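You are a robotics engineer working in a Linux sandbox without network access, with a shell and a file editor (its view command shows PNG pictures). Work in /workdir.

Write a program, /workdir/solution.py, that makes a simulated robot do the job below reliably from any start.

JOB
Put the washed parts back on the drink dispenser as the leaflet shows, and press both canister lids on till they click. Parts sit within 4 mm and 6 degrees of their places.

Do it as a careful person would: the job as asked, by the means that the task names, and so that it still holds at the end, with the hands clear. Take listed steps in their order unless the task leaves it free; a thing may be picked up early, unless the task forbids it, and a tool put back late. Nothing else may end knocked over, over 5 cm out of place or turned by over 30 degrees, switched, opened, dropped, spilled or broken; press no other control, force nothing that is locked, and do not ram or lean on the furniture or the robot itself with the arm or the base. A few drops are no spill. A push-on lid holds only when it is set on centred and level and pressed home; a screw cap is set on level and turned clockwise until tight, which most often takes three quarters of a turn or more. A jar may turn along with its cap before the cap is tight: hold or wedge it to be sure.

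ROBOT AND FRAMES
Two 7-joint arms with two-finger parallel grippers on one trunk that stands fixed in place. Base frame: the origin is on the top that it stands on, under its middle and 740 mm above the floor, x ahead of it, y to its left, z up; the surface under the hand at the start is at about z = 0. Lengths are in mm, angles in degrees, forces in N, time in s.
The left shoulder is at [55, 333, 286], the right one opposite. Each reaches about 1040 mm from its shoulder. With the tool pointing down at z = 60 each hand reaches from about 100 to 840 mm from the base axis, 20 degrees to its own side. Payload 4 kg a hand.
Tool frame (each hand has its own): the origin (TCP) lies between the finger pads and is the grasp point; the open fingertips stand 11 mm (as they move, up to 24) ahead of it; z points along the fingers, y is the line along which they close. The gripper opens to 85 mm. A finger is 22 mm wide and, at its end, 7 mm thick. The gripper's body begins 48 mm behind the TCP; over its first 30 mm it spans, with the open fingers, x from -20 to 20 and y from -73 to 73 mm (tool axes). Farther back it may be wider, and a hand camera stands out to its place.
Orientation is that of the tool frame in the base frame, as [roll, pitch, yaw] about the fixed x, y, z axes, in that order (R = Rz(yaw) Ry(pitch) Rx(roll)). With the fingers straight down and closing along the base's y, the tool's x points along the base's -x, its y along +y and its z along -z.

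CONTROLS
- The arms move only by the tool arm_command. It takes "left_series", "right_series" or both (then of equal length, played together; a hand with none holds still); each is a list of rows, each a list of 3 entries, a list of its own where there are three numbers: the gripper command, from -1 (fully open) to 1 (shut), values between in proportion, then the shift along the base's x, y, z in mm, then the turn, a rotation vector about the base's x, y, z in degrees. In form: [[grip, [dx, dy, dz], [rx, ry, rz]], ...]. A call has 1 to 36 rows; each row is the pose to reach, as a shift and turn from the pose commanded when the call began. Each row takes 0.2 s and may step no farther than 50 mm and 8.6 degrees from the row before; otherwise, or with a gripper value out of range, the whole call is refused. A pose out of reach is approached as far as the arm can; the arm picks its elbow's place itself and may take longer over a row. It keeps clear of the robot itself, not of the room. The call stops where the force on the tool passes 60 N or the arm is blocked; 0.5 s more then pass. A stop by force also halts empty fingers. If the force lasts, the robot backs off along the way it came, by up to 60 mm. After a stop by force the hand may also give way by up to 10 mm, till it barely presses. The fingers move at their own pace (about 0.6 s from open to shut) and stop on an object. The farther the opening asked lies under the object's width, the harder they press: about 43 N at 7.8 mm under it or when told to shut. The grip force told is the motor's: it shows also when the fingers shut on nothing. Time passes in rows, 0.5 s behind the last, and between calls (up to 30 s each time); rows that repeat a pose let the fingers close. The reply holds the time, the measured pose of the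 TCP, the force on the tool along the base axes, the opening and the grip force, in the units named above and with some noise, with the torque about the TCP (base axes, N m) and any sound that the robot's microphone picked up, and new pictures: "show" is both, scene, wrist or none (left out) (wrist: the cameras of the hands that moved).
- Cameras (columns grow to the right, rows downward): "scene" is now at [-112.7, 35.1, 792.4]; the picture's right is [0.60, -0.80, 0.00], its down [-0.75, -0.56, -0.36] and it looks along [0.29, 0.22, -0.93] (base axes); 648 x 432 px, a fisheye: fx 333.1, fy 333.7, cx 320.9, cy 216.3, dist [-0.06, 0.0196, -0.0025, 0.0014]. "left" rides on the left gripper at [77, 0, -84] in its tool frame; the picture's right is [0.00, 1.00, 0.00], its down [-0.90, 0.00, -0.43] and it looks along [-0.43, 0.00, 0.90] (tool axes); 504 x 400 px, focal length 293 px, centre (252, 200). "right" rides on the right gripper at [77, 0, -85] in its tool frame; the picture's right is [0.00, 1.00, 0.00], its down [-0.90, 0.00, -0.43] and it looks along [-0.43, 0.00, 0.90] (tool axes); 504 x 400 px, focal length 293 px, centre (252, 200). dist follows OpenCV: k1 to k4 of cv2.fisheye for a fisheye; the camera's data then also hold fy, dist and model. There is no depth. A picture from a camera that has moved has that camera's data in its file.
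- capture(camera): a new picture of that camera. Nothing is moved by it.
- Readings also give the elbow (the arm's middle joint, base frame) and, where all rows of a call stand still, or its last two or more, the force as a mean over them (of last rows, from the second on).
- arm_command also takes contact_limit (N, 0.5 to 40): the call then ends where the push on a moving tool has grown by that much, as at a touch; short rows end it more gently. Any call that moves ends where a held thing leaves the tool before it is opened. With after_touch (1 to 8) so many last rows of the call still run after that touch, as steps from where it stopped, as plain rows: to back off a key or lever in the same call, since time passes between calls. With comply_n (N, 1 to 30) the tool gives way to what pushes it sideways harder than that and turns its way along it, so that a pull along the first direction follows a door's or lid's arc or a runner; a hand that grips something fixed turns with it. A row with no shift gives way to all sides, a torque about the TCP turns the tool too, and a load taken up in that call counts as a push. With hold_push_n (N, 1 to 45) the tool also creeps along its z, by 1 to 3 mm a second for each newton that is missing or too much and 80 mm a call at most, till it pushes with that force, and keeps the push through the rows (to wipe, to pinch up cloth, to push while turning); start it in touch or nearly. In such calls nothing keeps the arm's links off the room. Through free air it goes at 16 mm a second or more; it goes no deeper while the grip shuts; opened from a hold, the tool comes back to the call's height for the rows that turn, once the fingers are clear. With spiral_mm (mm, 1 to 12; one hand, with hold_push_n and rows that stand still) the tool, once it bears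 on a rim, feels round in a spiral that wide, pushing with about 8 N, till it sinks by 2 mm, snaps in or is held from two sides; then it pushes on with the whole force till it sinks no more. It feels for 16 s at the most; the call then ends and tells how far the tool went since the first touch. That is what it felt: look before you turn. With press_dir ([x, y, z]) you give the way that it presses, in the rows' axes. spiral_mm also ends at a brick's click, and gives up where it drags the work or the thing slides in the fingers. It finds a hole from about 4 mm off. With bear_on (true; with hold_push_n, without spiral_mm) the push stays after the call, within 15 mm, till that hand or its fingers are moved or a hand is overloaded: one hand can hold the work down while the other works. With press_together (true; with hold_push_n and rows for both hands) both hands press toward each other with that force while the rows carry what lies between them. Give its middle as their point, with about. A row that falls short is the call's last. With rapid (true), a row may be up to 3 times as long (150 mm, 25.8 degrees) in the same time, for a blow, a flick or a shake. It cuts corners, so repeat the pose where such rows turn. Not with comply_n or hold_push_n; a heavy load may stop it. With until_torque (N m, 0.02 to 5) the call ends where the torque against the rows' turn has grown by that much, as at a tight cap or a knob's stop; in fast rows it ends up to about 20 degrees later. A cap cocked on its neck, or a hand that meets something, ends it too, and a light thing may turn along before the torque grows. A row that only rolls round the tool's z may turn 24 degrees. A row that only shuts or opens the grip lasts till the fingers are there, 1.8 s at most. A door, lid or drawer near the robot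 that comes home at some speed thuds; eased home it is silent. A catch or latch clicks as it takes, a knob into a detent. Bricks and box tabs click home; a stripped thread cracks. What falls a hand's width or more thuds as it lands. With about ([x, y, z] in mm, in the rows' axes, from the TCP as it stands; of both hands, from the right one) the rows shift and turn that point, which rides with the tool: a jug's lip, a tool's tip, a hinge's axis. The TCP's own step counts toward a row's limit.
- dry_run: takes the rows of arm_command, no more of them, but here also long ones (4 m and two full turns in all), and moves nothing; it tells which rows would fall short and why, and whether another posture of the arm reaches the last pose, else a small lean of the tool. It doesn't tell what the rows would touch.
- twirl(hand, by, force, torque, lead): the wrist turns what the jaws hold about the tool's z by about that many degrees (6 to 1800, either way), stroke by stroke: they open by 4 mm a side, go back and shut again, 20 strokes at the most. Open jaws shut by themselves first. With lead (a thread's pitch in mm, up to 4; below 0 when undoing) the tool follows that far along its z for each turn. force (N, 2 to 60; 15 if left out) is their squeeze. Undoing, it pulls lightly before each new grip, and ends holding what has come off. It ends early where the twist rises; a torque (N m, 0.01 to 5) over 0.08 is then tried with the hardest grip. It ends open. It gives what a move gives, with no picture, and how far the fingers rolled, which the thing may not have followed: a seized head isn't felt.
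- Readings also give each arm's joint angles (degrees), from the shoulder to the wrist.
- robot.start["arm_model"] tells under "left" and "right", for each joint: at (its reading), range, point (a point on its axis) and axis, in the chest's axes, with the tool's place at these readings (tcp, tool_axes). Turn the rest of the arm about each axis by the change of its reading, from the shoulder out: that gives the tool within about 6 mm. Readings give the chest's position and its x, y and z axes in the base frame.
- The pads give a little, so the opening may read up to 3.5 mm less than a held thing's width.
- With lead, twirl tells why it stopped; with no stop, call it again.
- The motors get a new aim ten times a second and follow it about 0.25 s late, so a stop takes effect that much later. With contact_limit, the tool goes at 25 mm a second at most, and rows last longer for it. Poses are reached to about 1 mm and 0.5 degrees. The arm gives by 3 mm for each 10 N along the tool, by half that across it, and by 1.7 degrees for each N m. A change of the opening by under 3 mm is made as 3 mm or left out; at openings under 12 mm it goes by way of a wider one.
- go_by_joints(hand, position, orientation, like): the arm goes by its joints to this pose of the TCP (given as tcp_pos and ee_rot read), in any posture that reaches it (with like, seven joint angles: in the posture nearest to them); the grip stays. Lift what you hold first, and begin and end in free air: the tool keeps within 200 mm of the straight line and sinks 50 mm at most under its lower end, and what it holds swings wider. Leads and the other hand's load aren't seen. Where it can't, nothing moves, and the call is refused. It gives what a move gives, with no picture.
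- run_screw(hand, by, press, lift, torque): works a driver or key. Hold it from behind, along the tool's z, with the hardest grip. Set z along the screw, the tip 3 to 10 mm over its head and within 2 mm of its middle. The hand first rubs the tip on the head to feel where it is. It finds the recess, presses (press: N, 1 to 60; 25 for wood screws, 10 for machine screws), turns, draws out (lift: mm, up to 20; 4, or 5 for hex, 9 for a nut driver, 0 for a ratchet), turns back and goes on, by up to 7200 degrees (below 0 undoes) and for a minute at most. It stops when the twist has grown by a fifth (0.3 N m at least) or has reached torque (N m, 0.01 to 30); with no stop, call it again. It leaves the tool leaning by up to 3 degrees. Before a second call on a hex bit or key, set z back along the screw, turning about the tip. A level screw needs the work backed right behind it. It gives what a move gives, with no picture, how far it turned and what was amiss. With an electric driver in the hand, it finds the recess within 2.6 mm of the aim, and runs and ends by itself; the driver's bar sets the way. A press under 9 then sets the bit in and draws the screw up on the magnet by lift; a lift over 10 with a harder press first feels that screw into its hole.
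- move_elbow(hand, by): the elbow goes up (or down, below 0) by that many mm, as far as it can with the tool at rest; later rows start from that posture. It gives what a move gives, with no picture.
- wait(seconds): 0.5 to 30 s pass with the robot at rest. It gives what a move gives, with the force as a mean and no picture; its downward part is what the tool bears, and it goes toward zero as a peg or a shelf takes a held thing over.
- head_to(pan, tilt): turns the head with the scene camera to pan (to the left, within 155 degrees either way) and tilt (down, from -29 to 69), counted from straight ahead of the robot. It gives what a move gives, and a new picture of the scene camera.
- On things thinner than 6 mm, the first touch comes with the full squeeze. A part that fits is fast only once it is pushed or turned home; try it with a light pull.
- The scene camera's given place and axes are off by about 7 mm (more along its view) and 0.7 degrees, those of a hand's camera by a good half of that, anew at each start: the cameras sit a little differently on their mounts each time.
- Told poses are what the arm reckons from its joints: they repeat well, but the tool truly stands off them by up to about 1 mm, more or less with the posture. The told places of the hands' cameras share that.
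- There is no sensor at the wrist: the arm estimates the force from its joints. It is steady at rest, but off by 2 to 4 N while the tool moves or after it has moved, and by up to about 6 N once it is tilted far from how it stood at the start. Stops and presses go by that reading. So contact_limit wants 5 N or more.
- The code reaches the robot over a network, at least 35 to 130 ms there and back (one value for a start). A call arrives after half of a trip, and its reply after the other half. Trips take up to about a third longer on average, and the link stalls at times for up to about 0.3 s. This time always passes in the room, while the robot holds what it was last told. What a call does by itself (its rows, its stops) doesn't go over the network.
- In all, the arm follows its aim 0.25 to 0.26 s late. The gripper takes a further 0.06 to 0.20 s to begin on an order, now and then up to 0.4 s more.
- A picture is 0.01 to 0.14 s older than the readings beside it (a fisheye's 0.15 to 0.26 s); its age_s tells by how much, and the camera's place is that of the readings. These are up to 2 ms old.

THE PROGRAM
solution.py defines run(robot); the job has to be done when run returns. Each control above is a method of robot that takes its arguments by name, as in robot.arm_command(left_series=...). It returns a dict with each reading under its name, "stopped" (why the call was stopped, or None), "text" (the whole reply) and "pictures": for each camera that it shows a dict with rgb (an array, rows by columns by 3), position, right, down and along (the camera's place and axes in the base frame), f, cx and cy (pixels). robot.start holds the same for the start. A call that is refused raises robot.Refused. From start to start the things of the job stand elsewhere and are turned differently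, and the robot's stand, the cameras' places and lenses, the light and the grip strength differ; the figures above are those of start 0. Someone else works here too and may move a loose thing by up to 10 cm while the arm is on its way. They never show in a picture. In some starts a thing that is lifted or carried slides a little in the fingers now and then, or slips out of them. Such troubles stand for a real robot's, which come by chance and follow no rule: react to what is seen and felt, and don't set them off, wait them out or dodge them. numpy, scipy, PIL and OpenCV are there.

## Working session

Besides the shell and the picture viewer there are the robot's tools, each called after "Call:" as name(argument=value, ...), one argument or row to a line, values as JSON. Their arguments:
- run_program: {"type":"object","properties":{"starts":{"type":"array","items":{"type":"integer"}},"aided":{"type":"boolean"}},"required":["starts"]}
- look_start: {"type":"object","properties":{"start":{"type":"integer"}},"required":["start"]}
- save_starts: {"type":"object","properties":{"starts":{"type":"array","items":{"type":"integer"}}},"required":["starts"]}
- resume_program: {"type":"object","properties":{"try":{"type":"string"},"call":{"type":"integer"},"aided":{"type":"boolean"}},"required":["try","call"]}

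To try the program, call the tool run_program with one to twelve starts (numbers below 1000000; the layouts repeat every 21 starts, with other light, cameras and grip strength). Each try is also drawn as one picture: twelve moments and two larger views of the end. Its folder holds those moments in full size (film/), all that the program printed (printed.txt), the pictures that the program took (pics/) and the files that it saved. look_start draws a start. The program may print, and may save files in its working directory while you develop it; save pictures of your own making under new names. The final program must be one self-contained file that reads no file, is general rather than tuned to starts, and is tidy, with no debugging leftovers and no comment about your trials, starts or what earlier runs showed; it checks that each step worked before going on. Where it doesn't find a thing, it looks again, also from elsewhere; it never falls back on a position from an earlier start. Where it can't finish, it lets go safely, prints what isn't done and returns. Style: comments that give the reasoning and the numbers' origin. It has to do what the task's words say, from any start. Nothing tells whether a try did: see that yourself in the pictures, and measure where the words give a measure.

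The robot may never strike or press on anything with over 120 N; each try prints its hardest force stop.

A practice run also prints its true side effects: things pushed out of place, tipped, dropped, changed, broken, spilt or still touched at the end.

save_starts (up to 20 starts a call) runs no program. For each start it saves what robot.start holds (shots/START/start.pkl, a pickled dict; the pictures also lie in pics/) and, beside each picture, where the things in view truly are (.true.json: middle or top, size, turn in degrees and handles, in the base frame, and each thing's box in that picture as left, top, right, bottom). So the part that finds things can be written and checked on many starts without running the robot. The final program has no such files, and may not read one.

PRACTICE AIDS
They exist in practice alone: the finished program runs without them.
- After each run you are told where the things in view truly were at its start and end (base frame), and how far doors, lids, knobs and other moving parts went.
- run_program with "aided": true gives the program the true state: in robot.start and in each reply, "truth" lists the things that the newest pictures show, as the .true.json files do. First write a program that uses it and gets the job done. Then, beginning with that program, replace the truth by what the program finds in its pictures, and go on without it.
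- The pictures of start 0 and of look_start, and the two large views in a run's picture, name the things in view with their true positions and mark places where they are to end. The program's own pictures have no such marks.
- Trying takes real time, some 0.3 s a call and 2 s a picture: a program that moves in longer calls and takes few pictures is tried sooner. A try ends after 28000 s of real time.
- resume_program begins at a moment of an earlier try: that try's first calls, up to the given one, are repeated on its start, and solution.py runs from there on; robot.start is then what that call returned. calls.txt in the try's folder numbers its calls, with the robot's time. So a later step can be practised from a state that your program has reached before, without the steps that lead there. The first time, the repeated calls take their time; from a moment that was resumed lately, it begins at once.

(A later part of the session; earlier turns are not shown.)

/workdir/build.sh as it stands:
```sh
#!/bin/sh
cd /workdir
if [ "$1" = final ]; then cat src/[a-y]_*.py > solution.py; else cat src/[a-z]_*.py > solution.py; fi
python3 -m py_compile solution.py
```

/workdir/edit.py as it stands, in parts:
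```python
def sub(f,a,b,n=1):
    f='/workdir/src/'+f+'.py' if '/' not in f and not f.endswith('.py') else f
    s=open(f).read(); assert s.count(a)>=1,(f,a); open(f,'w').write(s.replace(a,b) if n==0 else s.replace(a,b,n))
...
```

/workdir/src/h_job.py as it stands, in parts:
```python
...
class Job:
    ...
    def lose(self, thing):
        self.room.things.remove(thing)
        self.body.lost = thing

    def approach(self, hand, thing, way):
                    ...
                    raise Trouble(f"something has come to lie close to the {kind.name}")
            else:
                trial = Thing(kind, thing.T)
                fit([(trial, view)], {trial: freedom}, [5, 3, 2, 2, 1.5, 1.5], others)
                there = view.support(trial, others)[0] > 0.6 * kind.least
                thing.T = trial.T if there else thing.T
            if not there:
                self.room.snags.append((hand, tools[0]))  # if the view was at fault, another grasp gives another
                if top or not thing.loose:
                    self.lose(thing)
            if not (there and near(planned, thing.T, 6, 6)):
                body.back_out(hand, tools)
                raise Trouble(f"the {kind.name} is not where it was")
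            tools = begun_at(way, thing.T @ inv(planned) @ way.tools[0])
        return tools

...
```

```bash
cd /workdir && cat src/a_geom.py src/b_parts.py
```

```text
"""Puts the washed parts back on the drink dispenser, in the order of its leaflet.

Every part has a small solid model. The models are found in the pictures by their edges, they keep
the arms clear of the room, and they are measured again in the hand just before a part is set down.
Lengths are in mm, angles in degrees, forces in N; poses are 4 x 4 matrices.
"""
import itertools
import re
from collections import namedtuple
from contextlib import suppress

import cv2
import numpy as np
from numpy.linalg import inv, norm
from scipy.sparse.csgraph import dijkstra
from scipy.spatial.transform import Rotation


class Trouble(Exception):
    """A step did not work out; the caller may look again and retry."""


# ---------------------------------------------------------------------------------- geometry

def rot(axis, degrees):
    """Rotation matrices about x, y or z (axis 0, 1, 2), for one angle or an array of them."""
    angle = np.radians(degrees)
    i, j = (axis + 1) % 3, (axis + 2) % 3
    R = np.zeros(np.shape(angle) + (3, 3))
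    R[..., axis, axis] = 1
    R[..., i, i] = R[..., j, j] = np.cos(angle)
    R[..., j, i] = np.sin(angle)
    R[..., i, j] = -np.sin(angle)
    return R


def pose(R, p=(0, 0, 0)):
    R, p = np.asarray(R, float), np.asarray(p, float)
    T = np.zeros(np.broadcast_shapes(R.shape[:-2], p.shape[:-1]) + (4, 4))
    T[..., :3, :3], T[..., :3, 3], T[..., 3, 3] = R, p, 1
    return T


def at(x=0, y=0, z=0, yaw=0):
    return pose(rot(2, yaw), np.stack(np.broadcast_arrays(x, y, z), -1))


def shifted(T, by):
    return pose(T[..., :3, :3], T[..., :3, 3] + by)


def apply(T, points):
    return points @ np.swapaxes(T[..., :3, :3], -1, -2) + T[..., None, :3, 3]


def nudge(six):
    """The pose for a shift and a rotation vector."""
    six = np.asarray(six, float)
    return pose(Rotation.from_rotvec(six[..., 3:], degrees=True).as_matrix(), six[..., :3])


def difference(A, B):
    """Shift and rotation vector that lead from pose A to pose B, in the axes they are given in."""
    turn = Rotation.from_matrix(B[:3, :3] @ A[:3, :3].T).as_rotvec(degrees=True)
    return np.r_[B[:3, 3] - A[:3, 3], turn]


def near(A, B, shift, turn):
    off = difference(A, B)
    return norm(off[:3]) < shift and norm(off[3:]) < turn


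def yaw_of(T):
    return np.degrees(np.arctan2(T[1, 0], T[0, 0]))


def outline_distance(outline, xy):
    """Signed distance to a circle (x, y, radius) or a rectangle (x, y, width, depth)."""
    dx, dy = xy[..., 0] - outline[0], xy[..., 1] - outline[1]
    if len(outline) == 3:
        return np.hypot(dx, dy) - outline[2]
    return corner_distance(np.abs(dx) - outline[2] / 2, np.abs(dy) - outline[3] / 2)


def corner_distance(a, b):
    """Signed distance to the overlap of two regions at right angles, from the distances to each."""
    return np.hypot(np.maximum(a, 0), np.maximum(b, 0)) + np.minimum(np.maximum(a, b), 0)


Prism = namedtuple("Prism", "bottom top outline holes rounding", defaults=((), 0))


class Shape:
    """A solid made of upright prisms; these may have holes, and their outer edges may be rounded."""

    def __init__(self, *prisms, step=4.0):
        self.prisms = [Prism(z0, z1, np.array(outline, float), [np.array(hole, float) for hole in holes], rounding)
                       for z0, z1, outline, holes, rounding in itertools.starmap(Prism, prisms)]
        self.step = step
        runs = [run for z0, z1, outline, holes, rounding in self.prisms for curve in (outline, *holes)
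                for run in self._edge_runs(curve, z0, z1, rounding * (curve is outline))]
        points, tangents, rounding = (np.concatenate(part) for part in zip(*runs))
        # A true edge has solid in one or three of the four quadrants round it; seams have two or four.
        u = np.where(np.abs(tangents[:, 2:]) > 0.5, [1.0, 0, 0], [0, 0, 1.0])
        quadrants = np.array([(a * u, b * np.cross(tangents, u)) for a in (-1, 1) for b in (-1, 1)])
        solid = self.distance(points + 0.2 * quadrants.sum(1)) < 0
        true = solid.sum(0) % 2 == 1
        self.points, self.tangents = points[true], tangents[true]
        self.rounding = (rounding * (solid.sum(0) == 1))[true, None]
        self.faces = -quadrants[solid.argmax(0), :, np.arange(len(points))][true]  # outward normals
        low, high = self.points.min(0), self.points.max(0)
        self.middle, self.half = (low + high) / 2, (high - low) / 2
        # A thinned set of the edge points stands for the part in collision checks.
        self.hull = self.points[np.unique(np.round(self.points / 16), axis=0, return_index=True)[1]]

    def _spread(self, length, trim=0, least=1):
        """Even shares of a length, with its ends left out."""
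        count = max(least, round(length / self.step))
        return (trim + (np.arange(count) + 0.5) / count * (length - 2 * trim)) / length

    def _edge_runs(self, curve, z0, z1, rounding):
        if len(curve) == 3:
            turn = rot(2, 360 * self._spread(2 * np.pi * curve[2], least=10))
            return [(turn[..., 0] * curve[2] + [*curve[:2], z], turn[..., 1], np.full(len(turn), rounding))
                    for z in (z0, z1)]
        corners = curve[:2] + np.array([[-1, -1], [1, -1], [1, 1], [-1, 1]]) * curve[2:] / 2
        runs = []
        for a, b in zip(corners, np.roll(corners, 1, 0)):
            for start, end in (((*a, z0), (*b, z0)), ((*a, z1), (*b, z1)), ((*a, z0), (*a, z1))):
                way = np.subtract(end, start)
                along = self._spread(norm(way), min(rounding, norm(way) / 2))[:, None]
                runs.append((start + along * way, np.ones_like(along) * way / norm(way), np.full(len(along), rounding)))
        return runs

    def distance(self, points):
        nearest = np.inf
        for z0, z1, outline, holes, _ in self.prisms:
            flat = outline_distance(outline, points)
            for hole in holes:
                flat = np.maximum(flat, -outline_distance(hole, points))
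            rise = np.abs(points[..., 2] - (z0 + z1) / 2) - (z1 - z0) / 2
            nearest = np.minimum(nearest, corner_distance(flat, rise))
        return nearest

    def gap(self, T, balls):
        """The least gap to some balls (x, y, z, radius) whose frame has one pose or many."""
        return (self.distance(apply(T, balls[:, :3])) - balls[:, 3]).min()

    def hides(self, points, eye, grow=-0.12):
        """Whether the solid, grown by a margin, lies between each point and the eye."""
        ray = eye - points
        ray[np.abs(ray) < 1e-9] = 1e-9
        hidden = np.zeros(len(points), bool)
        for z0, z1, outline, holes, _ in self.prisms:
            a, b = (z0 - grow - points[:, 2]) / ray[:, 2], (z1 + grow - points[:, 2]) / ray[:, 2]
            enter, leave = np.maximum(np.minimum(a, b), 0), np.minimum(np.maximum(a, b), 1)
            p, d = points[:, :2] - outline[:2], ray[:, :2]
            if len(outline) == 3:
                square = (d * d).sum(1)
                mid = -(p * d).sum(1) / square
                half = np.sqrt(np.maximum(mid ** 2 - ((p * p).sum(1) - (outline[2] + grow) ** 2) / square, 0))
                enter, leave = np.maximum(enter, mid - half), np.minimum(leave, mid + half)
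            else:
                a, b = (-outline[2:] / 2 - grow - p) / d, (outline[2:] / 2 + grow - p) / d
                enter = np.maximum(enter, np.minimum(a, b).max(1))
                leave = np.minimum(leave, np.maximum(a, b).min(1))
            hit = np.flatnonzero(leave > enter)
            for hole in holes:
                ends = points[hit] + np.stack([enter[hit], leave[hit]])[..., None] * ray[hit]
                hit = hit[outline_distance(hole, ends).max(0) > -grow]
            hidden[hit] = True
        return hidden

    def edges(self, eye):
        """Points and tangents of the edges, and of the outlines of round sides, that show from the eye.

        A rounded edge shows where the line of sight grazes it. Seen from the front it is only a soft
        change of shade, so its tangents are made short, which makes them count for less.
        """
        facing = (self.faces * (eye - self.points)[:, None]).sum(2)
        soft = (facing > 0).all(1, keepdims=True)
        normal = (np.where(soft, 1, np.abs(facing[:, ::-1]) + 1e-9)[..., None] * self.faces).sum(1)
        inward = self.rounding * (normal / norm(normal, axis=1, keepdims=True) - self.faces.sum(1))
        points, tangents = [self.points], [self.tangents / (1 + soft * self.rounding)]
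        for z0, z1, outline, _, rounding in self.prisms:
            if len(outline) == 3:
                dx, dy = eye[:2] - outline[:2]
                z = z0 + self._spread(z1 - z0, rounding) * (z1 - z0)
                for side in (-1, 1):
                    angle = np.arctan2(dy, dx) + side * np.arccos(outline[2] / max(outline[2], np.hypot(dx, dy)))
                    xy = outline[:2] + outline[2] * np.array([np.cos(angle), np.sin(angle)])
                    points.append(np.c_[np.tile(xy, (len(z), 1)), z])
                    tangents.append(np.tile([0, 0, 1.0], (len(z), 1)))
        points, tangents = np.concatenate(points), np.concatenate(tangents)
        shown = ~self.hides(points, eye)
        points[:len(inward)] += inward
        return points[shown], tangents[shown]


# ---------------------------------------------------------------------------------- the gripper and the parts

OPEN = 85.0
HALF_TURN, ANY_TURN = (0, 180), range(0, 360, 15)  # the turns that leave a part looking the same
DOWN = np.diag([-1.0, 1, -1])  # the tool with its fingers straight down, closing along y


def fingertip(width):
    """How far the fingertips stand ahead of the TCP: they ride on 57.5 mm links, 11 ahead when open."""
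    return np.sqrt(57.5 ** 2 - (width / 2 - 5.7) ** 2) - 33


def hand_balls(width):
    """Balls (x, y, z, radius) that fill the hand, in the tool frame, at an opening."""
    tip, half = fingertip(width), width / 2
    crank = np.radians(46 * (1 - width / OPEN))  # the linkage's outer crank swings 46 degrees in all
    knuckle = np.array([30.6 + 32 * np.cos(crank - 0.19), -83.5 + 32 * np.sin(crank - 0.19)])
    elbow = np.array([half + 22, tip - 51])
    finger = [(x, half + 3.5, tip - 3.5, 3.5) for x in (-8, 0, 8)]
    finger += [(x, half + r, tip - back, r) for back, r, xs in
               ((12, 6.5, (-5, 5)), (22, 9, (-3, 3)), (34, 12.5, (0,)), (47, 11, (-9, 9))) for x in xs]
    finger += [(x, *(elbow + share * (knuckle - elbow)), 11) for share in (0, 0.6, 1) for x in (-9, 9)]
    finger += [(0, 24, -70, 23)]
    half_body = [(x, 11, z, 8) for x in (-44, 72, 95) for z in (-90, -112)]  # cable block, camera
    half_body += [(59, 31, -152, 22)]  # sensor housing
    axis = [(0, 0, z, 42) for z in (-105, -140, -175, -210, -245, -280)] + [(55, 0, -152, 22), (50, 0, -110, 14)]
    one_side = np.array(finger + half_body, float)
    return np.concatenate([one_side, one_side * [1, -1, 1, 1], axis])


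def reaching(width):
    """Openings on the way to a grasp: shut on the part, and with 8 mm to spare on each side."""
    return [width, float(np.clip(width + 16, 22, OPEN))]


def parting(width):
    """Openings at a seat: shut on the part, and just free of it (the jaws take no opening under 12)."""
    return [width, max(width + 6, 14)]


Grasp = namedtuple("Grasp", "tool width cost")
TILTS = (0, -12, 12, -24, 24, -36, 36, -48, 48)
FINE_TILTS = (*TILTS, -4, 4, -8, 8)  # between the tower and an arm's column, only a few degrees of lean are free
RIGHTING = (48, 60, 72, 84, 96)  # tilts that take a part from above when it lies on its side
ON_END, OVER = rot(0, 90), rot(0, 180)  # turns of a part that has fallen: a quarter, and upside down


def grasps(spots, yaws, low, width, cost=0, tilts=TILTS):
    """Grasps in a part's frame, with the fingertips no lower than `low`.

    The hand may lean about its closing line; the pads (22 wide) then move over so that their lower
    corner still covers the spot. Upright grasps near the middle cost least.
    """
    found = []
    for (x, y), yaw, tilt in itertools.product(spots, yaws, tilts):
        R = rot(2, yaw) @ DOWN @ rot(1, tilt)
        tip = np.array([x + 11 * R[0, 2], y + 11 * R[1, 2], low + 11 * abs(R[2, 0])])
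        along = abs(rot(2, yaw)[:2, 0] @ (x, y))
        found.append(Grasp(pose(R, tip - R[:, 2] * fingertip(width)), width, cost + abs(tilt) / 2 + along / 3))
    return found


def in_frame(T, takes):
    """Grasps that were laid out in another frame, which has pose T in the part's."""
    return [grasp._replace(tool=T @ grasp.tool) for grasp in takes]


def overturned(height, yaw, low, width):
    """Grasps of a part that lies upside down; those that lean can lay it on its side, to be taken anew."""
    return in_frame(pose(OVER, (0, 0, height)), grasps([(0, 0)], (yaw,), low, width, 30, (0, -42, 42, -52, 52)))


class Kind:
    """What is known of a sort of thing: its solid, its colour, how it may be turned, and how it is taken."""

    def __init__(self, name, shape, colour=None, least=0.4, turns=(0,), takes=(), stages=(), sides=(), mistakes=()):
        self.name, self.shape, self.colour, self.least, self.stages = name, shape, colour, least, stages
        self.mistakes = mistakes  # moves that leave most of its edges where they were
        self.turns, self.round = at(yaw=np.array(turns)), turns is ANY_TURN
        # Yaws to try in a search: close enough that no edge is more than 3 mm from one of them.
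        step = np.degrees(6 / norm(shape.half[:2]))
        self.yaws = [0] if self.round else np.arange(0, 360 / len(turns), max(step, 3))
        # The ways in which it may come to rest after a fall, from upright to upside down.
        self.rests = [self.resting(R) for R in (np.eye(3), *sides)]
        self.takes = [grasp for grasp in takes if shape.gap(grasp.tool, hand_balls(reaching(grasp.width)[1])) > 1]

    def resting(self, R):
        """The pose in which the part, turned by R, touches the counter."""
        return pose(R, (0, 0, -(self.shape.points @ R[2]).min()))

    def nearest_rest(self, T):
        return max(self.rests, key=lambda rest: ((T @ self.turns)[:, 2, :3] @ rest[2, :3]).max())

    def better_rests(self, rest):
        return [other for other in self.rests if other[2, 2] > rest[2, 2] + 0.5]

    def nearest_turn(self, goal, T):
        """Of the poses in which the part looks as it does at `goal`, the one nearest to pose T."""
        if self.round:
            return goal @ at(yaw=yaw_of(inv(goal) @ T))
        return min(goal @ self.turns, key=lambda turned: norm(difference(T, turned)[3:]))


def mirrored(*prisms):
    """The prisms, and their mirror images in x."""
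    return [Prism(z0, z1, (side * outline[0], *outline[1:]), [(side * x, *rest) for x, *rest in holes], rounding)
            for z0, z1, outline, holes, rounding in itertools.starmap(Prism, prisms) for side in (-1, 1)]


# Colours, as the range of lightness, redness and blueness (logarithms, against the counter's).
PALE = np.array([(-0.8, -0.14, -0.17), (0.7, 0.16, 0.22)])
DARK = np.array([(-2.0, -0.15, -0.15), (-0.45, 0.13, 0.25)])
BLUE = np.array([(-1.5, -1.2, 0.1), (0.3, -0.22, 0.8)])
BROWN = np.array([(-2.8, 0.12, -0.4), (-0.5, 0.7, 0)])
YELLOW = np.array([(-1.5, 0.1, -1.8), (0.2, 0.55, -0.42)])

# Sizes were measured on the parts' visible edges. Each frame has its origin under the middle of the
# part, and the axes that the part has on the dispenser: x to the right, y to the back. `stages` are the
# heights over its seat at which a part is about to enter something narrow, and is measured again.
DISPENSER = Kind("dispenser", Shape(
    (0, 12, (0, -1, 216, 216), (), 2.5), (12, 18, (0, -105, 174, 4), (), 0.8), (12, 165, (0, 55, 216, 104), (), 4),
    *mirrored((165, 173, (45, 55.5, 67, 93), [(45, 55.5, 61, 87)], 0.6), (12, 125, (98, -30.5, 20, 67), (), 1.5),
              (125, 139, (98, -32.5, 2.3))), step=6))
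PAN = Kind("drip pan", Shape(
    (0, 2.5, (0, 0, 172.6, 102), (), 2.5), (2.5, 24, (0, 0, 172.6, 102), [(0, 0, 167.6, 97)], 1.3),
    *mirrored((5, 15.3, (81, 0, 5.6, 97))), step=5), DARK, 0.42, HALF_TURN,
    grasps([(x, -49.7) for x in (0, -20, 20, -40, 40, -58, 58)], HALF_TURN, 8, 2.5)
    + grasps([(82, 0)], (90, -90), 6, 8, 30), (120, 12))
GRID = Kind("cup grid", Shape(
    (0, 4.8, (0, 0, 162, 91.6), [(11.15 * k, 0, 5.6, 80) for k in np.arange(-6.5, 7)]),
    (4.8, 21, (0, 0, 12, 36), (), 2.5), step=7), PALE, 0.45, HALF_TURN,
    grasps([(0, y) for y in (0, -2, 2, -3.5, 3.5, -5, 5, -7, 7, -10, 10)], (90,), 8, 12, 0, FINE_TILTS), (14,),
    mistakes=[at(11.15), at(-11.15)])
BRIDGE = Kind("bowl bridge", Shape(
    (0, 8, (0, 0, 216, 56), [(x, 0, r) for x, r in ((-45, 19.4), (45, 19.4), (-98, 3.5), (98, 3.5))], 0.8),
    (8, 26, (0, 0, 12, 36), (), 2)), PALE, 0.34, HALF_TURN,
    grasps([(0, y) for y in (0, -7, 7)], (90,), 11, 12), (20,))
FUNNEL = Kind("mixing funnel", Shape(
    (0, 20.3, (0, 0, 17), [(0, 0, 12.9)], 1), (20.3, 27, (0, 0, 27), [(0, 0, 12.9)], 3),
    (27, 46, (0, 0, 27), [(0, 0, 24)]), step=3), PALE, 0.3, ANY_TURN,
    grasps([(0, 0)], (0,), 29, 54) + grasps([(0, 0)], (0,), 36, 54, 3) + grasps([(0, 0)], (0,), 24, 54, 0, RIGHTING)
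    + overturned(46, 0, 6, 54), (25,), [rot(0, 66), ON_END, OVER])
HOOD = Kind("steam hood", Shape(
    (0, 7.6, (0, 0, 21), [(0, 0, 15.8)]), (7.6, 18, (0, 0, 27), [(0, 0, 15.8)]), (16, 20, (0, 0, 25.2), [(0, 0, 13)]),
    step=3), BLUE, 0.4, ANY_TURN,
    grasps([(0, 0)], (0,), 9, 54) + grasps([(0, 0)], (0,), 5, 54, 10, RIGHTING) + overturned(20, 0, 4.5, 54),
    (13,), [ON_END, OVER])
ROTOR = Kind("powder rotor", Shape(
    (0, 4.5, (0, 0, 21)), (4.5, 72.3, (0, 0, 6), (), 0.6), (18.2, 39.7, (0, 0, 40, 3), (), 0.9),
    (18.2, 39.7, (0, 0, 3, 40), (), 0.9), step=3), PALE, 0.27, range(0, 360, 90),
    grasps([(0, 0)], (0,), 52, 12) + grasps([(0, 0)], (-15, 15), 52, 12, 4)
    # On its side it is stood up by its stem; where the hand can't lean that way, it is first moved as it lies.
    + grasps([(4, 4), (5.5, 5.5), (7, 7)], (45,), 46, 12, 0, RIGHTING)
    + in_frame(pose(rot(2, -45) @ rot(0, -90), (0, 0, 36.2)),
               grasps([(0, -27)], (90, -90), -5.5, 12, 20) + grasps([(0, 0)], HALF_TURN, -3, 72.5, 30)),
    (90, 17), [rot(0, 100.5) @ rot(2, 45)])
CANISTER = Shape(
    (0, 5, (0, 0, 58, 84), (), 0.6), (5, 90, (0, 0, 58, 84), [(0, 0, 52, 78)], 0.6),
    (15, 30, (0, -69, 20, 54), (), 2), (5, 17, (0, 0, 2)))
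END_WALLS = np.array([(0, -40.5), (0, 40.5)])
CANISTER_TAKES = grasps([(0, y) for y in (-3, -20, 15)], (90, -90), 66, 58) + grasps(END_WALLS, HALF_TURN, 68, 3, 25)
# After a fall: on its back or its mouth it is taken by its sides, and on a side by an end wall or by the spout.
CANISTER_TAKES += grasps([(0, -10)], (-90,), 45, 58, 0, RIGHTING) + overturned(90, 90, 58, 58)
for side, low, roll in ((-1, 73, 90), (-1, 78, -90), (1, 73, 90), (1, 78, -90)):
    CANISTER_TAKES += grasps(END_WALLS + (7 * side, 0), (90 + 90 * side,), low, 3, 30, RIGHTING)
    CANISTER_TAKES += [Grasp(pose(rot(1, -90 * side) @ rot(2, roll), (17 * side, -61, 22.5)), 15, 60)]
COCOA, MALT = (Kind(name, CANISTER, colour, 0.35, (0,), CANISTER_TAKES, (13,),
                    [rot(1, 90), rot(1, -90), rot(0, -90), OVER], [at(yaw=180)])
               for name, colour in (("cocoa canister", BROWN), ("malt canister", YELLOW)))
LID = Kind("canister lid", Shape(
    (0, 7, (0, 0, 46.5, 72.5)), (7, 18.8, (0, 0, 58, 84), (), 3), step=3), DARK, 0.48, HALF_TURN,
    grasps([(0, y) for y in (0, -15, 15)], (90,), 9, 58) + grasps([(0, 0)], (90,), 5, 58, 10, RIGHTING)
    + overturned(18.8, 90, 4.5, 58), (12,), [ON_END, OVER])
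# An A3 sheet that leans back on an easel; the solid's own z is the sheet's normal.
LEAFLET = Kind("leaflet", Shape((-3, 0, (0, 0, 420, 297)), step=10))
EASEL = pose(rot(0, 63), (0, -28.5, 132.5))

# The leaflet's steps: each part with its seat in the dispenser's frame.
STEPS = [(PAN, at(0, -50, 12)), (GRID, at(0, -50, 27.5)), (BRIDGE, at(0, -32.5, 125)),
         (FUNNEL, at(-45, -32.5, 113)), (FUNNEL, at(45, -32.5, 113)),
         (HOOD, at(-45, -32.5, 151)), (HOOD, at(45, -32.5, 151)),
         (COCOA, at(-45, 55.5, 165)), (MALT, at(45, 55.5, 165)),
         (ROTOR, at(-45, 55.5, 170)), (ROTOR, at(45, 55.5, 170)),
         (LID, at(-45, 55.5, 248)), (LID, at(45, 55.5, 248))]
RESTS_ON = {GRID: [PAN], FUNNEL: [BRIDGE], HOOD: [FUNNEL], ROTOR: [COCOA, MALT], LID: [COCOA, MALT]}


class Thing:
    """One object: its kind and its pose (in the base frame, or in the tool frame while a hand holds it)."""

    def __init__(self, kind, T, seat=None):
        self.kind, self.shape, self.T = kind, kind.shape, T
        self.seat = seat  # its pose in the dispenser's frame, once it has been put there

    @property
    def loose(self):
        """Whether it stands upright on the counter."""
        return self.T[2, 3] < 1 and self.T[2, 2] > 0.9999

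    def overlaps(self, other, margin=2):
        return any(a.shape.distance(apply(inv(a.T) @ b.T, b.shape.hull)).min() < margin
                   for a, b in ((self, other), (other, self)))


def pads(width, tool):
    """The two finger pads as a thing."""
    tip = fingertip(width)
    boxes = [(tip - 37.5, tip - 2, (0, side * (width + 7) / 2, 22, 7)) for side in (-1, 1)]
    return Thing(Kind("pads", Shape(*boxes, step=2)), tool)
```

```bash
cd /workdir && cat src/e_plan.py src/f_body.py; cat edit.py
```

```text
# ---------------------------------------------------------------------------------- planning

# The room round the dispenser, in its frame: the wall on its left, the window behind it, and the
# counter on its right, which belongs to other work and is not examined, so the hands stay above it.
WALL_X, WINDOW_Y, OTHER_WORK_X, OTHER_WORK_Z = -640, 495, 720, 270
SWIVELS = np.array([0, -25, 25, -50, 50, -80, 80])
LEVERS = np.array([12, 12, 8, 9, 5, 5, 2.5])  # mm that a degree of each joint moves the hand, at most
FAR = 40.0  # gaps wider than this need not be known exactly

# Gaps to keep: to things, to the robot itself, and above the counter. Slow straight moves may pass
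# closely (the robot's own guard stops at 7 by these balls); joint moves stray, and pass over parts
# that may have been moved unseen (up to 90 tall).
CLOSE, WIDE, GATE = np.array([2, 7, 3]), np.array([15, 17, 100]), np.array([20, 21, 108])
TIGHT = np.array([-1, 5, 3])  # where nothing else is left: the models are that unsure, and a touch stops the hand

Way = namedtuple("Way", "cost tools joints")  # a straight-line path, from a working pose out to free air
Plan = namedtuple("Plan", "cost hand thing grasp reach take put")  # reach: the empty hand's way to the part


def begun_at(way, tool):
    """The tool poses of a way, moved so that it begins at a slightly different pose."""
    places = np.array(way.tools)[:, :3, 3]
    return pose(tool[:3, :3], places - places[0] + tool[:3, 3])


class Hand:
    """One arm: its kinematics, its latest readings, the opening asked of it, and what it holds."""

    def __init__(self, start, side):
        self.side, self.arm, self.mount = side, Arm(start, side), Mount()
        self.opening, self.load, self.grasp, self.grasped, self.other = OPEN, None, None, 0, None
        self.knocked = False  # whether its load has struck something since it was last measured
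        self.read(start)
        self.sight = inv(self.tool) @ told_pose(start["pictures"][side])  # the camera in the tool frame

    def read(self, reply):
        self.q = np.array(reply[f"{self.side}_joint angles"])
        R = Rotation.from_euler("xyz", reply[f"{self.side}_ee_rot"], degrees=True).as_matrix()
        self.tool = pose(R, reply[f"{self.side}_tcp_pos"])
        self.width = float(np.clip(reply[f"{self.side}_gripper_width"], 0, OPEN))
        self.force = np.array(reply[f"{self.side}_wrist_force"])

    def balls(self, q=None, widths=None):
        """Centres and radii of the links and the hand, for one posture or many."""
        tool, links = self.arm.forward(self.q if q is None else q)
        hand = np.unique(np.concatenate([hand_balls(w) for w in widths or [self.width]]), axis=0)
        return np.concatenate([links, apply(tool, hand[:, :3])], -2), np.r_[Arm.LINK_RADII, hand[:, 3]]

    def body(self):
        return np.r_[self.arm.column, np.c_[self.balls()]]


def sweep(a, b, step):
    """Postures on the straight joint move from a to b, so that the hand moves by `step` mm at most."""
    return np.linspace(a, b, int(np.abs(b - a) @ LEVERS / step) + 2)


def ball_gaps(centres, radii, balls):
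    """For each posture, the least gap between its balls and a fixed set."""
    gaps = np.full(centres.shape[:2], FAR)
    for group in np.array_split(balls, len(balls) // 12 + 1):
        low, high = group[:, :3].min(0), group[:, :3].max(0)
        near = (np.abs(centres - (low + high) / 2) < (high - low) / 2 + group[:, 3].max() + 100).all(-1)
        apart = norm(centres[near][:, None] - group[:, :3], axis=-1) - group[:, 3]
        gaps[near] = np.minimum(gaps[near], apart.min(1) - np.broadcast_to(radii, near.shape)[near])
    return gaps.min(1)


class Room:
    """The things known so far, and the search for postures and paths that keep clear of them."""

    def __init__(self):
        self.things, self.dispenser, self.close = [], None, CLOSE
        self.snags = []  # hands and tool poses that could not be reached, though the models saw no reason
        self.floor = 175  # till the counter has been looked over, paths also clear the 265 mm leaflet

    def distance(self, points, radii, without=None):
        """Gap from each ball to the nearest wall or thing."""
        radii = np.broadcast_to(radii, points.shape[:-1])
        gaps = np.full(radii.shape, FAR)
        if self.dispenser:
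            x, y, z = np.moveaxis(apply(inv(self.dispenser.T), points), -1, 0)
            walls = np.minimum(x - WALL_X, WINDOW_Y - y)
            other_work = corner_distance(np.maximum(OTHER_WORK_X - x, -100 - y), z - OTHER_WORK_Z)
            gaps = np.minimum(gaps, np.minimum(walls, other_work) - radii)
        low = points[..., 2] - radii < 280 + FAR  # nothing on the counter is taller
        points, radii, least = points[low], radii[low], gaps[low]
        for thing in self.things:
            if thing is not without:
                local = apply(inv(thing.T), points)
                near = (np.abs(local - thing.shape.middle) - thing.shape.half).max(1) - radii < least
                if near.any():
                    least[near] = np.minimum(least[near], thing.shape.distance(local[near]) - radii[near])
        gaps[low] = least
        return gaps

    def gaps(self, hand, q, widths, load=None, without=None, whole=False):
        """For each posture: the gaps to things, to the robot itself, and to the counter.

        Of the other arm only the fixed column counts unless `whole`, as it can be moved.
        """
        centres, radii = hand.balls(q, widths)
        upper_arm = centres[:, :10]
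        if load is not None:
            carried = apply(hand.arm.forward(q)[0] @ load.T, load.shape.hull)
            centres, radii = np.concatenate([centres, carried], 1), np.r_[radii, np.zeros(carried.shape[1])]
        things = self.distance(centres[:, 2:], radii[2:], without).min(1)  # the shoulder stays where it is
        other = hand.other.body() if whole else hand.other.arm.column
        robot = np.minimum(ball_gaps(centres, radii, np.r_[HEAD_POST, other]),
                           ball_gaps(centres[:, 17:], radii[17:], hand.arm.column))
        own = norm(centres[:, 17:, None] - upper_arm[:, None, [0, 1, 3, 5]], axis=-1).min(-1) - radii[17:] - 52
        return np.c_[things, np.minimum(robot, own.min(1)), (centres[..., 2] - radii)[:, 10:].min(1) - self.floor]

    def postures(self, hand, tools, widths, without=None):
        """For each tool pose and swivel: the joint angles, and a cost that is infinite where they won't do."""
        q = hand.arm.inverse(tools[..., None, :, :], SWIVELS)
        spare = hand.arm.spare(q)
        cost = np.full(spare.shape, np.inf)
        for k in range(len(SWIVELS)):  # wider swivels only where narrower ones left something to wish for
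            todo = (spare[..., k] > 0.5) & (cost.min(-1) > 5 + abs(SWIVELS[k]) / 5)
            if todo.any():
                room = self.gaps(hand, q[..., k, :][todo], widths, None, without) - self.close
                squeeze = np.maximum(10 - room[:, :2], 0).sum(1) + np.maximum(12 - spare[..., k][todo], 0)
                cost[..., k][todo] = np.where(room.min(1) >= 0, abs(SWIVELS[k]) / 5 + 1.5 * squeeze, np.inf)
        for snagged, T in self.snags:  # each failure speaks against that pose, and a little against that hand there
            apart, alike = norm(tools[..., :3, 3] - T[:3, 3], axis=-1), (tools * T)[..., :3, :3].sum((-1, -2)) > 2.98
            cost += (snagged is hand) * (30 * (alike & (apart < 15)) + 10 * (apart < 60))[..., None]
        return q, cost

    def way_out(self, hand, q, widths, load=None, rise=0, without=None):
        """A path of small straight steps from a posture to free air, the first `rise` mm straight up."""
        ring = rot(2, np.arange(0, 360, 30))[..., 0]
        headings = np.r_[[[0, 0, 1]], ring * 0.25 + [0, 0, 0.97], ring * 0.7 + [0, 0, 0.7], ring]
        tools, joints = [hand.arm.forward(q)[0]], [q]
        room = self.gaps(hand, q[None], widths, load, without)[0]
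        while (room < GATE).any():
            risen = tools[-1][2, 3] - tools[0][2, 3]
            steep = headings[:13] if risen < 30 else headings  # till the fingers are past what they were round
            steps = headings[:1] * min(12, rise - risen) if risen < rise - 0.1 else steep * 12
            nexts = shifted(tools[-1], steps)
            q = hand.arm.inverse(nexts, joints[0][2])
            ok = (hand.arm.spare(q) > min(1, hand.arm.spare(joints[0]) - 0.1)) & (np.abs(q - joints[-1]).max(1) < 15)
            if len(tools) > 34 or not ok.any():
                return None
            nexts, q, steps = nexts[ok], q[ok], steps[ok]
            empty, laden = (self.gaps(hand, q, widths, carried, without) for carried in (None, load))
            upward = steps[:, 2] == norm(steps, axis=1)  # a part may slide up along what it sat in
            allowed = (empty >= np.minimum(self.close, room)).all(1) & (upward | (laden >= CLOSE + [4, 0, 0]).all(1))
            worth = np.minimum(laden - GATE, 0) @ [1, 1, 0] * 0.5 * (room[2] > GATE[2] - 30) + steps[:, 2] + upward
            if not allowed.any():
                return None
            best = np.argmax(np.where(allowed, worth, -np.inf))
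            tools.append(nexts[best])
            joints.append(q[best])
            room = laden[best]
        return Way(len(tools) / 2, tools, joints)

    def best_way(self, hand, q, cost, widths, load, rise, without=None):
        """The cheapest of a grasp's postures from which there is a way out, or None."""
        for index in np.argsort(cost, axis=None)[:7]:
            index = np.unravel_index(index, cost.shape)
            way = np.isfinite(cost[index]) and self.way_out(hand, q[index], widths, load, rise, without)
            if way:
                return way._replace(cost=way.cost + cost[index])
        return None

    def way_in(self, hand, way, thing, opening):
        """The empty hand's way to a grasp. A wall of a part that lies on its side is reached from its open end."""
        if thing.T[2, 2] > 0.9 or thing.shape.gap(inv(thing.T) @ way.tools, hand_balls(opening)) > 0:
            return way
        tools = shifted(way.tools[0], np.arange(0, 49, 12)[:, None] * thing.T[:3, 2])
        q = hand.arm.inverse(tools, way.joints[0][2])
        if hand.arm.spare(q).min() < 0.5 or (self.gaps(hand, q, [opening], None, thing) < self.close).any():
            return None
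        rest = self.way_out(hand, q[-1], [opening])
        return rest and Way(rest.cost, [*tools[:-1], *rest.tools], [*q[:-1], *rest.joints])

    def waypoints(self, hand, heights, rolls, spacing=21):
        """Postures with the fingers down, all round the arm's column, for some angles of the last joint."""
        grid = itertools.product((270, 390, 520), range(-168, 169, spacing), heights, rolls)
        radius, bearing, z, roll = np.array(list(grid)).T
        tools = shifted(at(z=z, yaw=bearing) @ pose(DOWN, radius[:, None] * [1, 0, 0]), hand.arm.shoulder * [1, 1, 0])
        q = hand.arm.inverse(tools, 0)
        q[:, 6] = roll
        return q[hand.arm.spare(q) > 0]

    def route(self, hand, goal, whole):
        """Postures that lead to a goal by straight joint moves, or None (a lazily checked road map)."""
        def gaps(q):
            return self.gaps(hand, q, [hand.width], hand.load, whole=whole)

        margins = np.minimum(WIDE, gaps(np.array([hand.q, goal])).min(0) - 1)

        def free(a, b):
            q = sweep(a, b, 30)
            return all((gaps(part) >= margins).all() for part in (q[2::5], q) if len(part))

        if free(hand.q, goal):
            return goal[None]
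        nodes = self.waypoints(hand, (240, 340, 440), (hand.q[6], goal[6]))
        nodes = np.r_[[hand.q, goal], nodes[(gaps(nodes) >= GATE).all(1)]]
        lengths = norm((nodes[:, None] - nodes) * LEVERS, axis=-1) + 80
        lengths[0, 1] = lengths[1, 0] = 0  # zero stands for no road
        checked = set()
        for _ in range(400):
            before = dijkstra(lengths, indices=1, return_predecessors=True)[1]
            if before[0] < 0:
                break
            path = [0]
            while path[-1] != 1:
                path.append(before[path[-1]])
            for a, b in zip(path, path[1:]):
                if (a, b) not in checked and not free(nodes[a], nodes[b]):
                    lengths[a, b] = lengths[b, a] = 0
                    break
                checked.add((a, b))
            else:
                return nodes[path[1:]]
        return None

    def free_places(self, kind, rest, toward):
        """Poses for a part on the open counter, well within an arm's reach; those nearest a point come first."""
        yaws = np.arange(0, 360 / len(kind.turns) if rest is kind.rests[0] else 360, 45)
        x, y, yaw = np.array(list(itertools.product(range(-500, 551, 50), range(-250, 251, 50), yaws))).T
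        places = self.dispenser.T @ at(x, y, 0, yaw) @ rest
        feet = norm(places[:, None, :3, 3] - [(0, 0, 0), (60, 330, 0), (60, -330, 0)], axis=2).min(1)
        places = places[(self.distance(apply(places, kind.shape.hull), 0).min(1) > 20) & (feet > 190) & (feet < 640)]
        return places[np.argsort(norm(places[:, :3, 3] - toward, axis=1))][:200]

    def way_to(self, hand, goal, rise):
        """The best way for a hand to bring its load to a goal, or None."""
        q, cost = self.postures(hand, goal @ hand.load.kind.turns @ inv(hand.load.T), parting(hand.grasped))
        cost += np.nan_to_num(np.abs(q[..., 6] - hand.q[6])) / 60
        return self.best_way(hand, q, cost, parting(hand.grasped), hand.load, rise)

    def transfer(self, hand, thing, goal, rise):
        """The best plan by which this hand takes a thing to a goal, or None."""
        kind = thing.kind
        holds = np.array([grasp.tool for grasp in kind.takes])
        ends = [T @ kind.turns @ holds[:, None] for T in (goal, thing.T)]
        q = np.zeros((2, len(holds), len(kind.turns), len(SWIVELS), 7))
        cost = np.full(q.shape[:-1], np.inf)
        from_above = (ends[1][..., 2, 2] < -0.55).any(1)
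        for width in {grasp.width for grasp in kind.takes}:
            todo = from_above & [grasp.width == width for grasp in kind.takes]
            for end in (0, 1) if thing.loose else (1, 0):  # the harder end first
                if todo.any():
                    widths = (parting, reaching)[end](width)
                    q[end, todo], cost[end, todo] = self.postures(hand, ends[end][todo], widths, thing)
                    todo &= np.isfinite(cost[end]).any((1, 2))
        cost += np.nan_to_num(np.abs(q[..., 6] - hand.q[6])) / 60  # rather not roll the wrist far
        totals = cost.min((2, 3)).sum(0) + [grasp.cost for grasp in kind.takes]
        lift = 0 if thing.loose else max(30, kind.stages[0])  # it may have to be taken out of its seat again
        for i in np.argsort(totals)[:10]:
            if np.isfinite(totals[i]):
                grasp = kind.takes[i]
                load = Thing(kind, inv(grasp.tool))
                put = self.best_way(hand, q[0, i], cost[0, i], parting(grasp.width), load, rise, thing)
                take = put and self.best_way(hand, q[1, i], cost[1, i], reaching(grasp.width), load, lift, thing)
                reach = take and self.way_in(hand, take, thing, reaching(grasp.width)[1])
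                if reach:
                    return Plan(grasp.cost + put.cost + take.cost, hand, thing, grasp, reach, take, put)
        return None


# ---------------------------------------------------------------------------------- moving

class Body:
    """Moves the arms along planned paths, takes pictures, and keeps the hands' readings up to date."""

    def __init__(self, robot):
        self.robot, self.room, self.head = robot, Room(), Mount()
        self.hands = [Hand(robot.start, side) for side in ("left", "right")]
        self.hands[0].other, self.hands[1].other = self.hands[::-1]
        self.clicks, self.lost = 0, None  # lost: a part that has gone, with the pose that it last had

    def order(self, control, **arguments):
        reply = getattr(self.robot, control)(**arguments)
        for hand in self.hands:
            hand.read(reply)
        self.clicks += bool(re.search(r"heard:.*(snap|click)", reply["text"]))
        for hand in self.hands:
            if hand.load and hand.width < 0.6 * hand.grasped:  # the jaws are shutting, on a thinner spot or on nothing
                hand.read(self.robot.wait(seconds=0.5))
                hand.grasped = hand.width
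                if hand.width < 1.2:  # the thinnest wall is 2.5 thick
                    self.lost, hand.load = Thing(hand.load.kind, hand.tool @ hand.load.T), None
                    raise Trouble(f"the {self.lost.kind.name} slipped out")
        return reply

    def view(self, picture, hand=None):
        """A picture of a hand's camera or the head's; all but that hand itself is masked generously."""
        far = np.concatenate([HEAD_POST] + [other.body() for other in self.hands if other is not hand])
        far[:, 3] = 1.1 * far[:, 3] + 3
        if hand is None:
            return View(picture, told_pose(picture), self.head, far)
        own = hand.body()
        own[own[:, 3] > 40, 3] += 6
        # The camera's told place and the TCP's disagree by a millimetre; the TCP is the one that is steered.
        return View(picture, hand.tool @ hand.sight, hand.mount, np.r_[far, own], [pads(hand.width, hand.tool)])

    def look(self, hand):
        return self.view(self.robot.capture(camera=hand.side)["pictures"][hand.side], hand)

    def rows(self, hand, tools, **options):
        """One call with a row for each tool pose. A stop resets the commanded pose, so rows start from the measured."""
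        grip = float(1 - 2 * hand.opening / OPEN)
        series = [[grip, six[:3].tolist(), six[3:].tolist()] for six in (difference(hand.tool, T) for T in tools)]
        return self.order("arm_command", show="none", **{f"{hand.side}_series": series}, **options)

    def glide(self, hand, tools, step=14, **options):
        """Straight moves through tool poses, `step` mm or 5 degrees a row; gives the reason of a stop, or None."""
        poses = []
        for a, b in zip([hand.tool, *tools], tools):
            six = difference(a, b)
            count = int(max(norm(six[:3]) / step, norm(six[3:]) / 5)) + 1
            for part in nudge(six * np.arange(1, count + 1)[:, None] / count):
                poses.append(pose(part[:3, :3] @ a[:3, :3], a[:3, 3] + part[:3, 3]))
        for first in range(0, len(poses), 36):
            stopped = self.rows(hand, poses[first:first + 36], **options)["stopped"]
            if stopped:
                return stopped
        arrived, rest = near(hand.tool, tools[-1], 4, 3), difference(hand.tool, tools[-1])[:3]
        if norm(rest) > 2:  # something bears the hand: ease off, so that it does not press on
            self.rows(hand, [shifted(hand.tool, -np.clip(rest, -25, 25))])
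        return None if arrived else "fell short"

    def grip(self, hand, opening):
        if opening != hand.opening:
            hand.opening = opening
            self.rows(hand, [hand.tool] * 4)

    def back_out(self, hand, tools):
        """Leaves along a way from wherever on it the hand has stopped."""
        nearest = np.argmin(norm(tools[:, :3, 3] - hand.tool[:3, 3], axis=1))
        self.glide(hand, tools[min(nearest + 1, len(tools) - 1):])

    def rise(self, hand):
        """Brings the hand out into free air, if it is not there."""
        if (self.room.gaps(hand, hand.q[None], [hand.width], hand.load) < WIDE).any():
            way = self.room.way_out(hand, hand.q, [hand.width], hand.load)
            self.glide(hand, way.tools[1:] if way else [shifted(hand.tool, (0, 0, 60))], contact_limit=15)

    def follow(self, hand, path):
        """Joint moves through postures, in pieces short enough for the robot to keep to their line."""
        for goal in path:
            count = int(np.abs(goal - hand.q)[:6].max() / 45) + 1
            for q in np.linspace(hand.q, goal, count + 1)[1:]:
                T = hand.arm.forward(q)[0]
                angles = Rotation.from_matrix(T[:3, :3]).as_euler("xyz", degrees=True)
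                try:
                    stopped = self.order("go_by_joints", hand=hand.side, position=T[:3, 3].tolist(),
                                         orientation=angles.tolist(), like=q.tolist())["stopped"]
                except self.robot.Refused:  # close to the other arm, only rows are taken
                    stopped = self.glide(hand, hand.arm.forward(sweep(hand.q, q, 40)[1:])[0], step=45)
                if stopped:
                    raise Trouble(f"a move of the {hand.side} arm ended early: {stopped}")

    def parking(self, hand, inward):
        """Postures in free air, with the shoulder turned toward the other arm by `inward` degrees at most."""
        spots = self.room.waypoints(hand, (240, 340, 440), (hand.q[6], -90, 90), 7)
        spots = spots[spots[:, 0] < inward]
        return spots[(self.room.gaps(hand, spots, [hand.width], hand.load) >= GATE).all(1)]

    def park(self, hand, spots, worth=0):
        """Goes to a near and worthy one of some postures, past the other arm as it stands; tells whether it did."""
        self.rise(hand)
        for spot in spots[np.argsort(np.abs(spots - hand.q) @ LEVERS - worth)][:8]:
            path = self.room.route(hand, spot, whole=True)
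            if path is not None:
                self.follow(hand, path)
                return True
        return False

    def make_way(self, hand, postures):
        """Moves the other arm aside if it stands near any of this arm's postures; tells whether it is clear now."""
        other = hand.other
        centres, radii = hand.balls(postures, [OPEN])
        fine = np.c_[centres.reshape(-1, 3), np.tile(radii, len(postures))]
        coarse = fine[fine[:, 3] > 20] + [0, 0, 0, 20]  # the large balls, grown to cover the small ones
        if hand.load:
            coarse = np.r_[coarse, np.c_[hand.arm.forward(postures)[0][:, :3, 3], np.full(len(postures), 120)]]

        def gaps(q):
            """Its shoulder cannot leave, but it can turn its narrow side; so there half of the gap will do."""
            centres, radii = other.balls(q)
            return np.minimum(ball_gaps(centres[:, 5:], radii[5:], coarse),
                              2 * ball_gaps(centres[:, :5], radii[:5], fine))

        if gaps(other.q[None])[0] > 25:
            return True
        spots = self.parking(other, 50)  # farther in stands the head's post
        room = gaps(spots)
        enough = min(room.max(initial=0) - 4, 25)
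        return gaps(other.q[None])[0] > enough or self.park(other, spots[room > enough], 100 * room[room > enough])

    def travel(self, hand, goal, then=()):
        """Goes to a posture in free air, with the other arm clear of the way there and of the postures `then`."""
        self.rise(hand)
        for _ in range(3):
            path = self.room.route(hand, goal, whole=False)
            if path is not None:
                postures = [sweep(a, b, 90) for a, b in zip([hand.q, *path], path)] + [[q] for q in then[::3]]
                if self.make_way(hand, np.concatenate(postures)):
                    return self.follow(hand, path)
            # It may be this arm that hems the other one in, or it may be too low to turn its wrist.
            if not self.park(hand, self.parking(hand, 5)) and hand.tool[2, 3] < 400:
                self.glide(hand, [shifted(hand.tool, (0, 0, 90))], contact_limit=15)
        raise Trouble(f"the {hand.side} arm finds no way")

    def go_to_top(self, hand, way):
        """Goes to where a way ends in free air; a way that can't be reached counts as a snag in later plans."""
        try:
            self.travel(hand, way.joints[-1], way.joints)
        except Trouble:
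            if not self.lost:
                self.room.snags.append((hand, way.tools[0]))
            raise


def sub(f,a,b,n=1):
    f='/workdir/src/'+f+'.py' if '/' not in f and not f.endswith('.py') else f
    s=open(f).read(); assert s.count(a)>=1,(f,a); open(f,'w').write(s.replace(a,b) if n==0 else s.replace(a,b,n))
def cut(f,a,b,new):
    f='/workdir/src/'+f+'.py' if '/' not in f and not f.endswith('.py') else f
    s=open(f).read(); i=s.index(a); j=s.index(b,i) if b else len(s); open(f,'w').write(s[:i]+new+s[j:])
```

```bash
cd /workdir && python3 - <<'E'
from edit import *
sub('b_parts', """        self.seat = seat  # its pose in the dispenser's frame, once it has been put there
""", """        self.seat = seat  # its pose in the dispenser's frame, once it has been put there
        self.doubted = False  # whether a close picture has failed to bear it out
""")
sub('h_job', """                if top or not thing.loose:
                    self.lose(thing)
""", """                if top or thing.doubted or not thing.loose:
                    self.lose(thing)
                thing.doubted = True
""")
E
./build.sh; grep -n "" runs/050_start216/calls.txt | sed -n 1,4p; head -5 runs/050_start216/printed.txt; grep -n "299.2\|299\.[0-9]" runs/044_start216/calls.txt | head
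```

```text
1:1 20.1 s go_by_joints
2:2 22.7 s go_by_joints
3:3 22.8 s capture
4:4 30.5 s go_by_joints
165:165 299.2 s wait
166:166 299.3 s capture
```

Call:
resume_program(
  try="044_start216",
  call=165,
  aided=true,
)

```text
start 216: the program ran to its end; ended at 956 s after 234 calls; force stops 0; side effects: none; picture: runs/052_start216/film.png
truly, at the start (base frame, mm): drip pan middle [182.0, -30.0, 12.0], turned 8.0 degrees; cup grid middle [141.0, 139.0, 11.0], turned -138.0 degrees; bowl bridge middle [439.0, 23.0, 13.0], turned -85.0 degrees; mixing funnel middle [546.0, 670.0, 23.0], turned -69.0 degrees; steam hood middle [292.0, 683.0, 10.0], turned -44.0 degrees; cocoa canister middle [381.0, 554.0, 45.0], turned -80.0 degrees; powder rotor middle [550.0, 852.0, 37.0], turned -128.0 degrees; mixing funnel middle [280.0, 867.0, 23.0], turned 123.0 degrees; steam hood middle [232.0, 554.0, 10.0], turned 161.0 degrees; malt canister middle [127.0, 802.0, 45.0], turned -96.0 degrees; powder rotor middle [437.0, 743.0, 37.0], turned 80.0 degrees; canister lid middle [366.0, -174.0, 10.0], turned 113.0 degrees; canister lid middle [78.0, -208.0, 10.0], turned 86.0 degrees; drink dispenser middle [320.0, 350.0, 87.0], turned -90.0 degrees; leaflet middle [649.0, 12.0, 133.0], turned -98.0 degrees
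truly, at the end (base frame, mm): drip pan middle [269.0, 350.0, 24.0], turned -90.0 degrees; cup grid middle [270.0, 350.0, 38.0], turned -90.0 degrees; bowl bridge middle [287.0, 350.0, 138.0], turned -90.0 degrees; mixing funnel middle [287.0, 395.0, 136.0], turned -69.0 degrees; steam hood middle [287.0, 304.0, 161.0], turned 39.0 degrees; mixing funnel middle [287.0, 305.0, 136.0], turned 88.0 degrees; steam hood middle [287.0, 395.0, 161.0], turned 119.0 degrees; malt canister middle [127.0, 802.0, 45.0], turned -96.0 degrees; canister lid middle [366.0, -174.0, 10.0], turned 113.0 degrees; canister lid middle [78.0, -208.0, 10.0], turned 86.0 degrees; drink dispenser middle [320.0, 350.0, 87.0], turned -90.0 degrees; leaflet middle [649.0, 12.0, 133.0], turned -98.0 degrees; tiffin lid middle [365.0, -298.0, 10.0], turned -90.0 degrees
```

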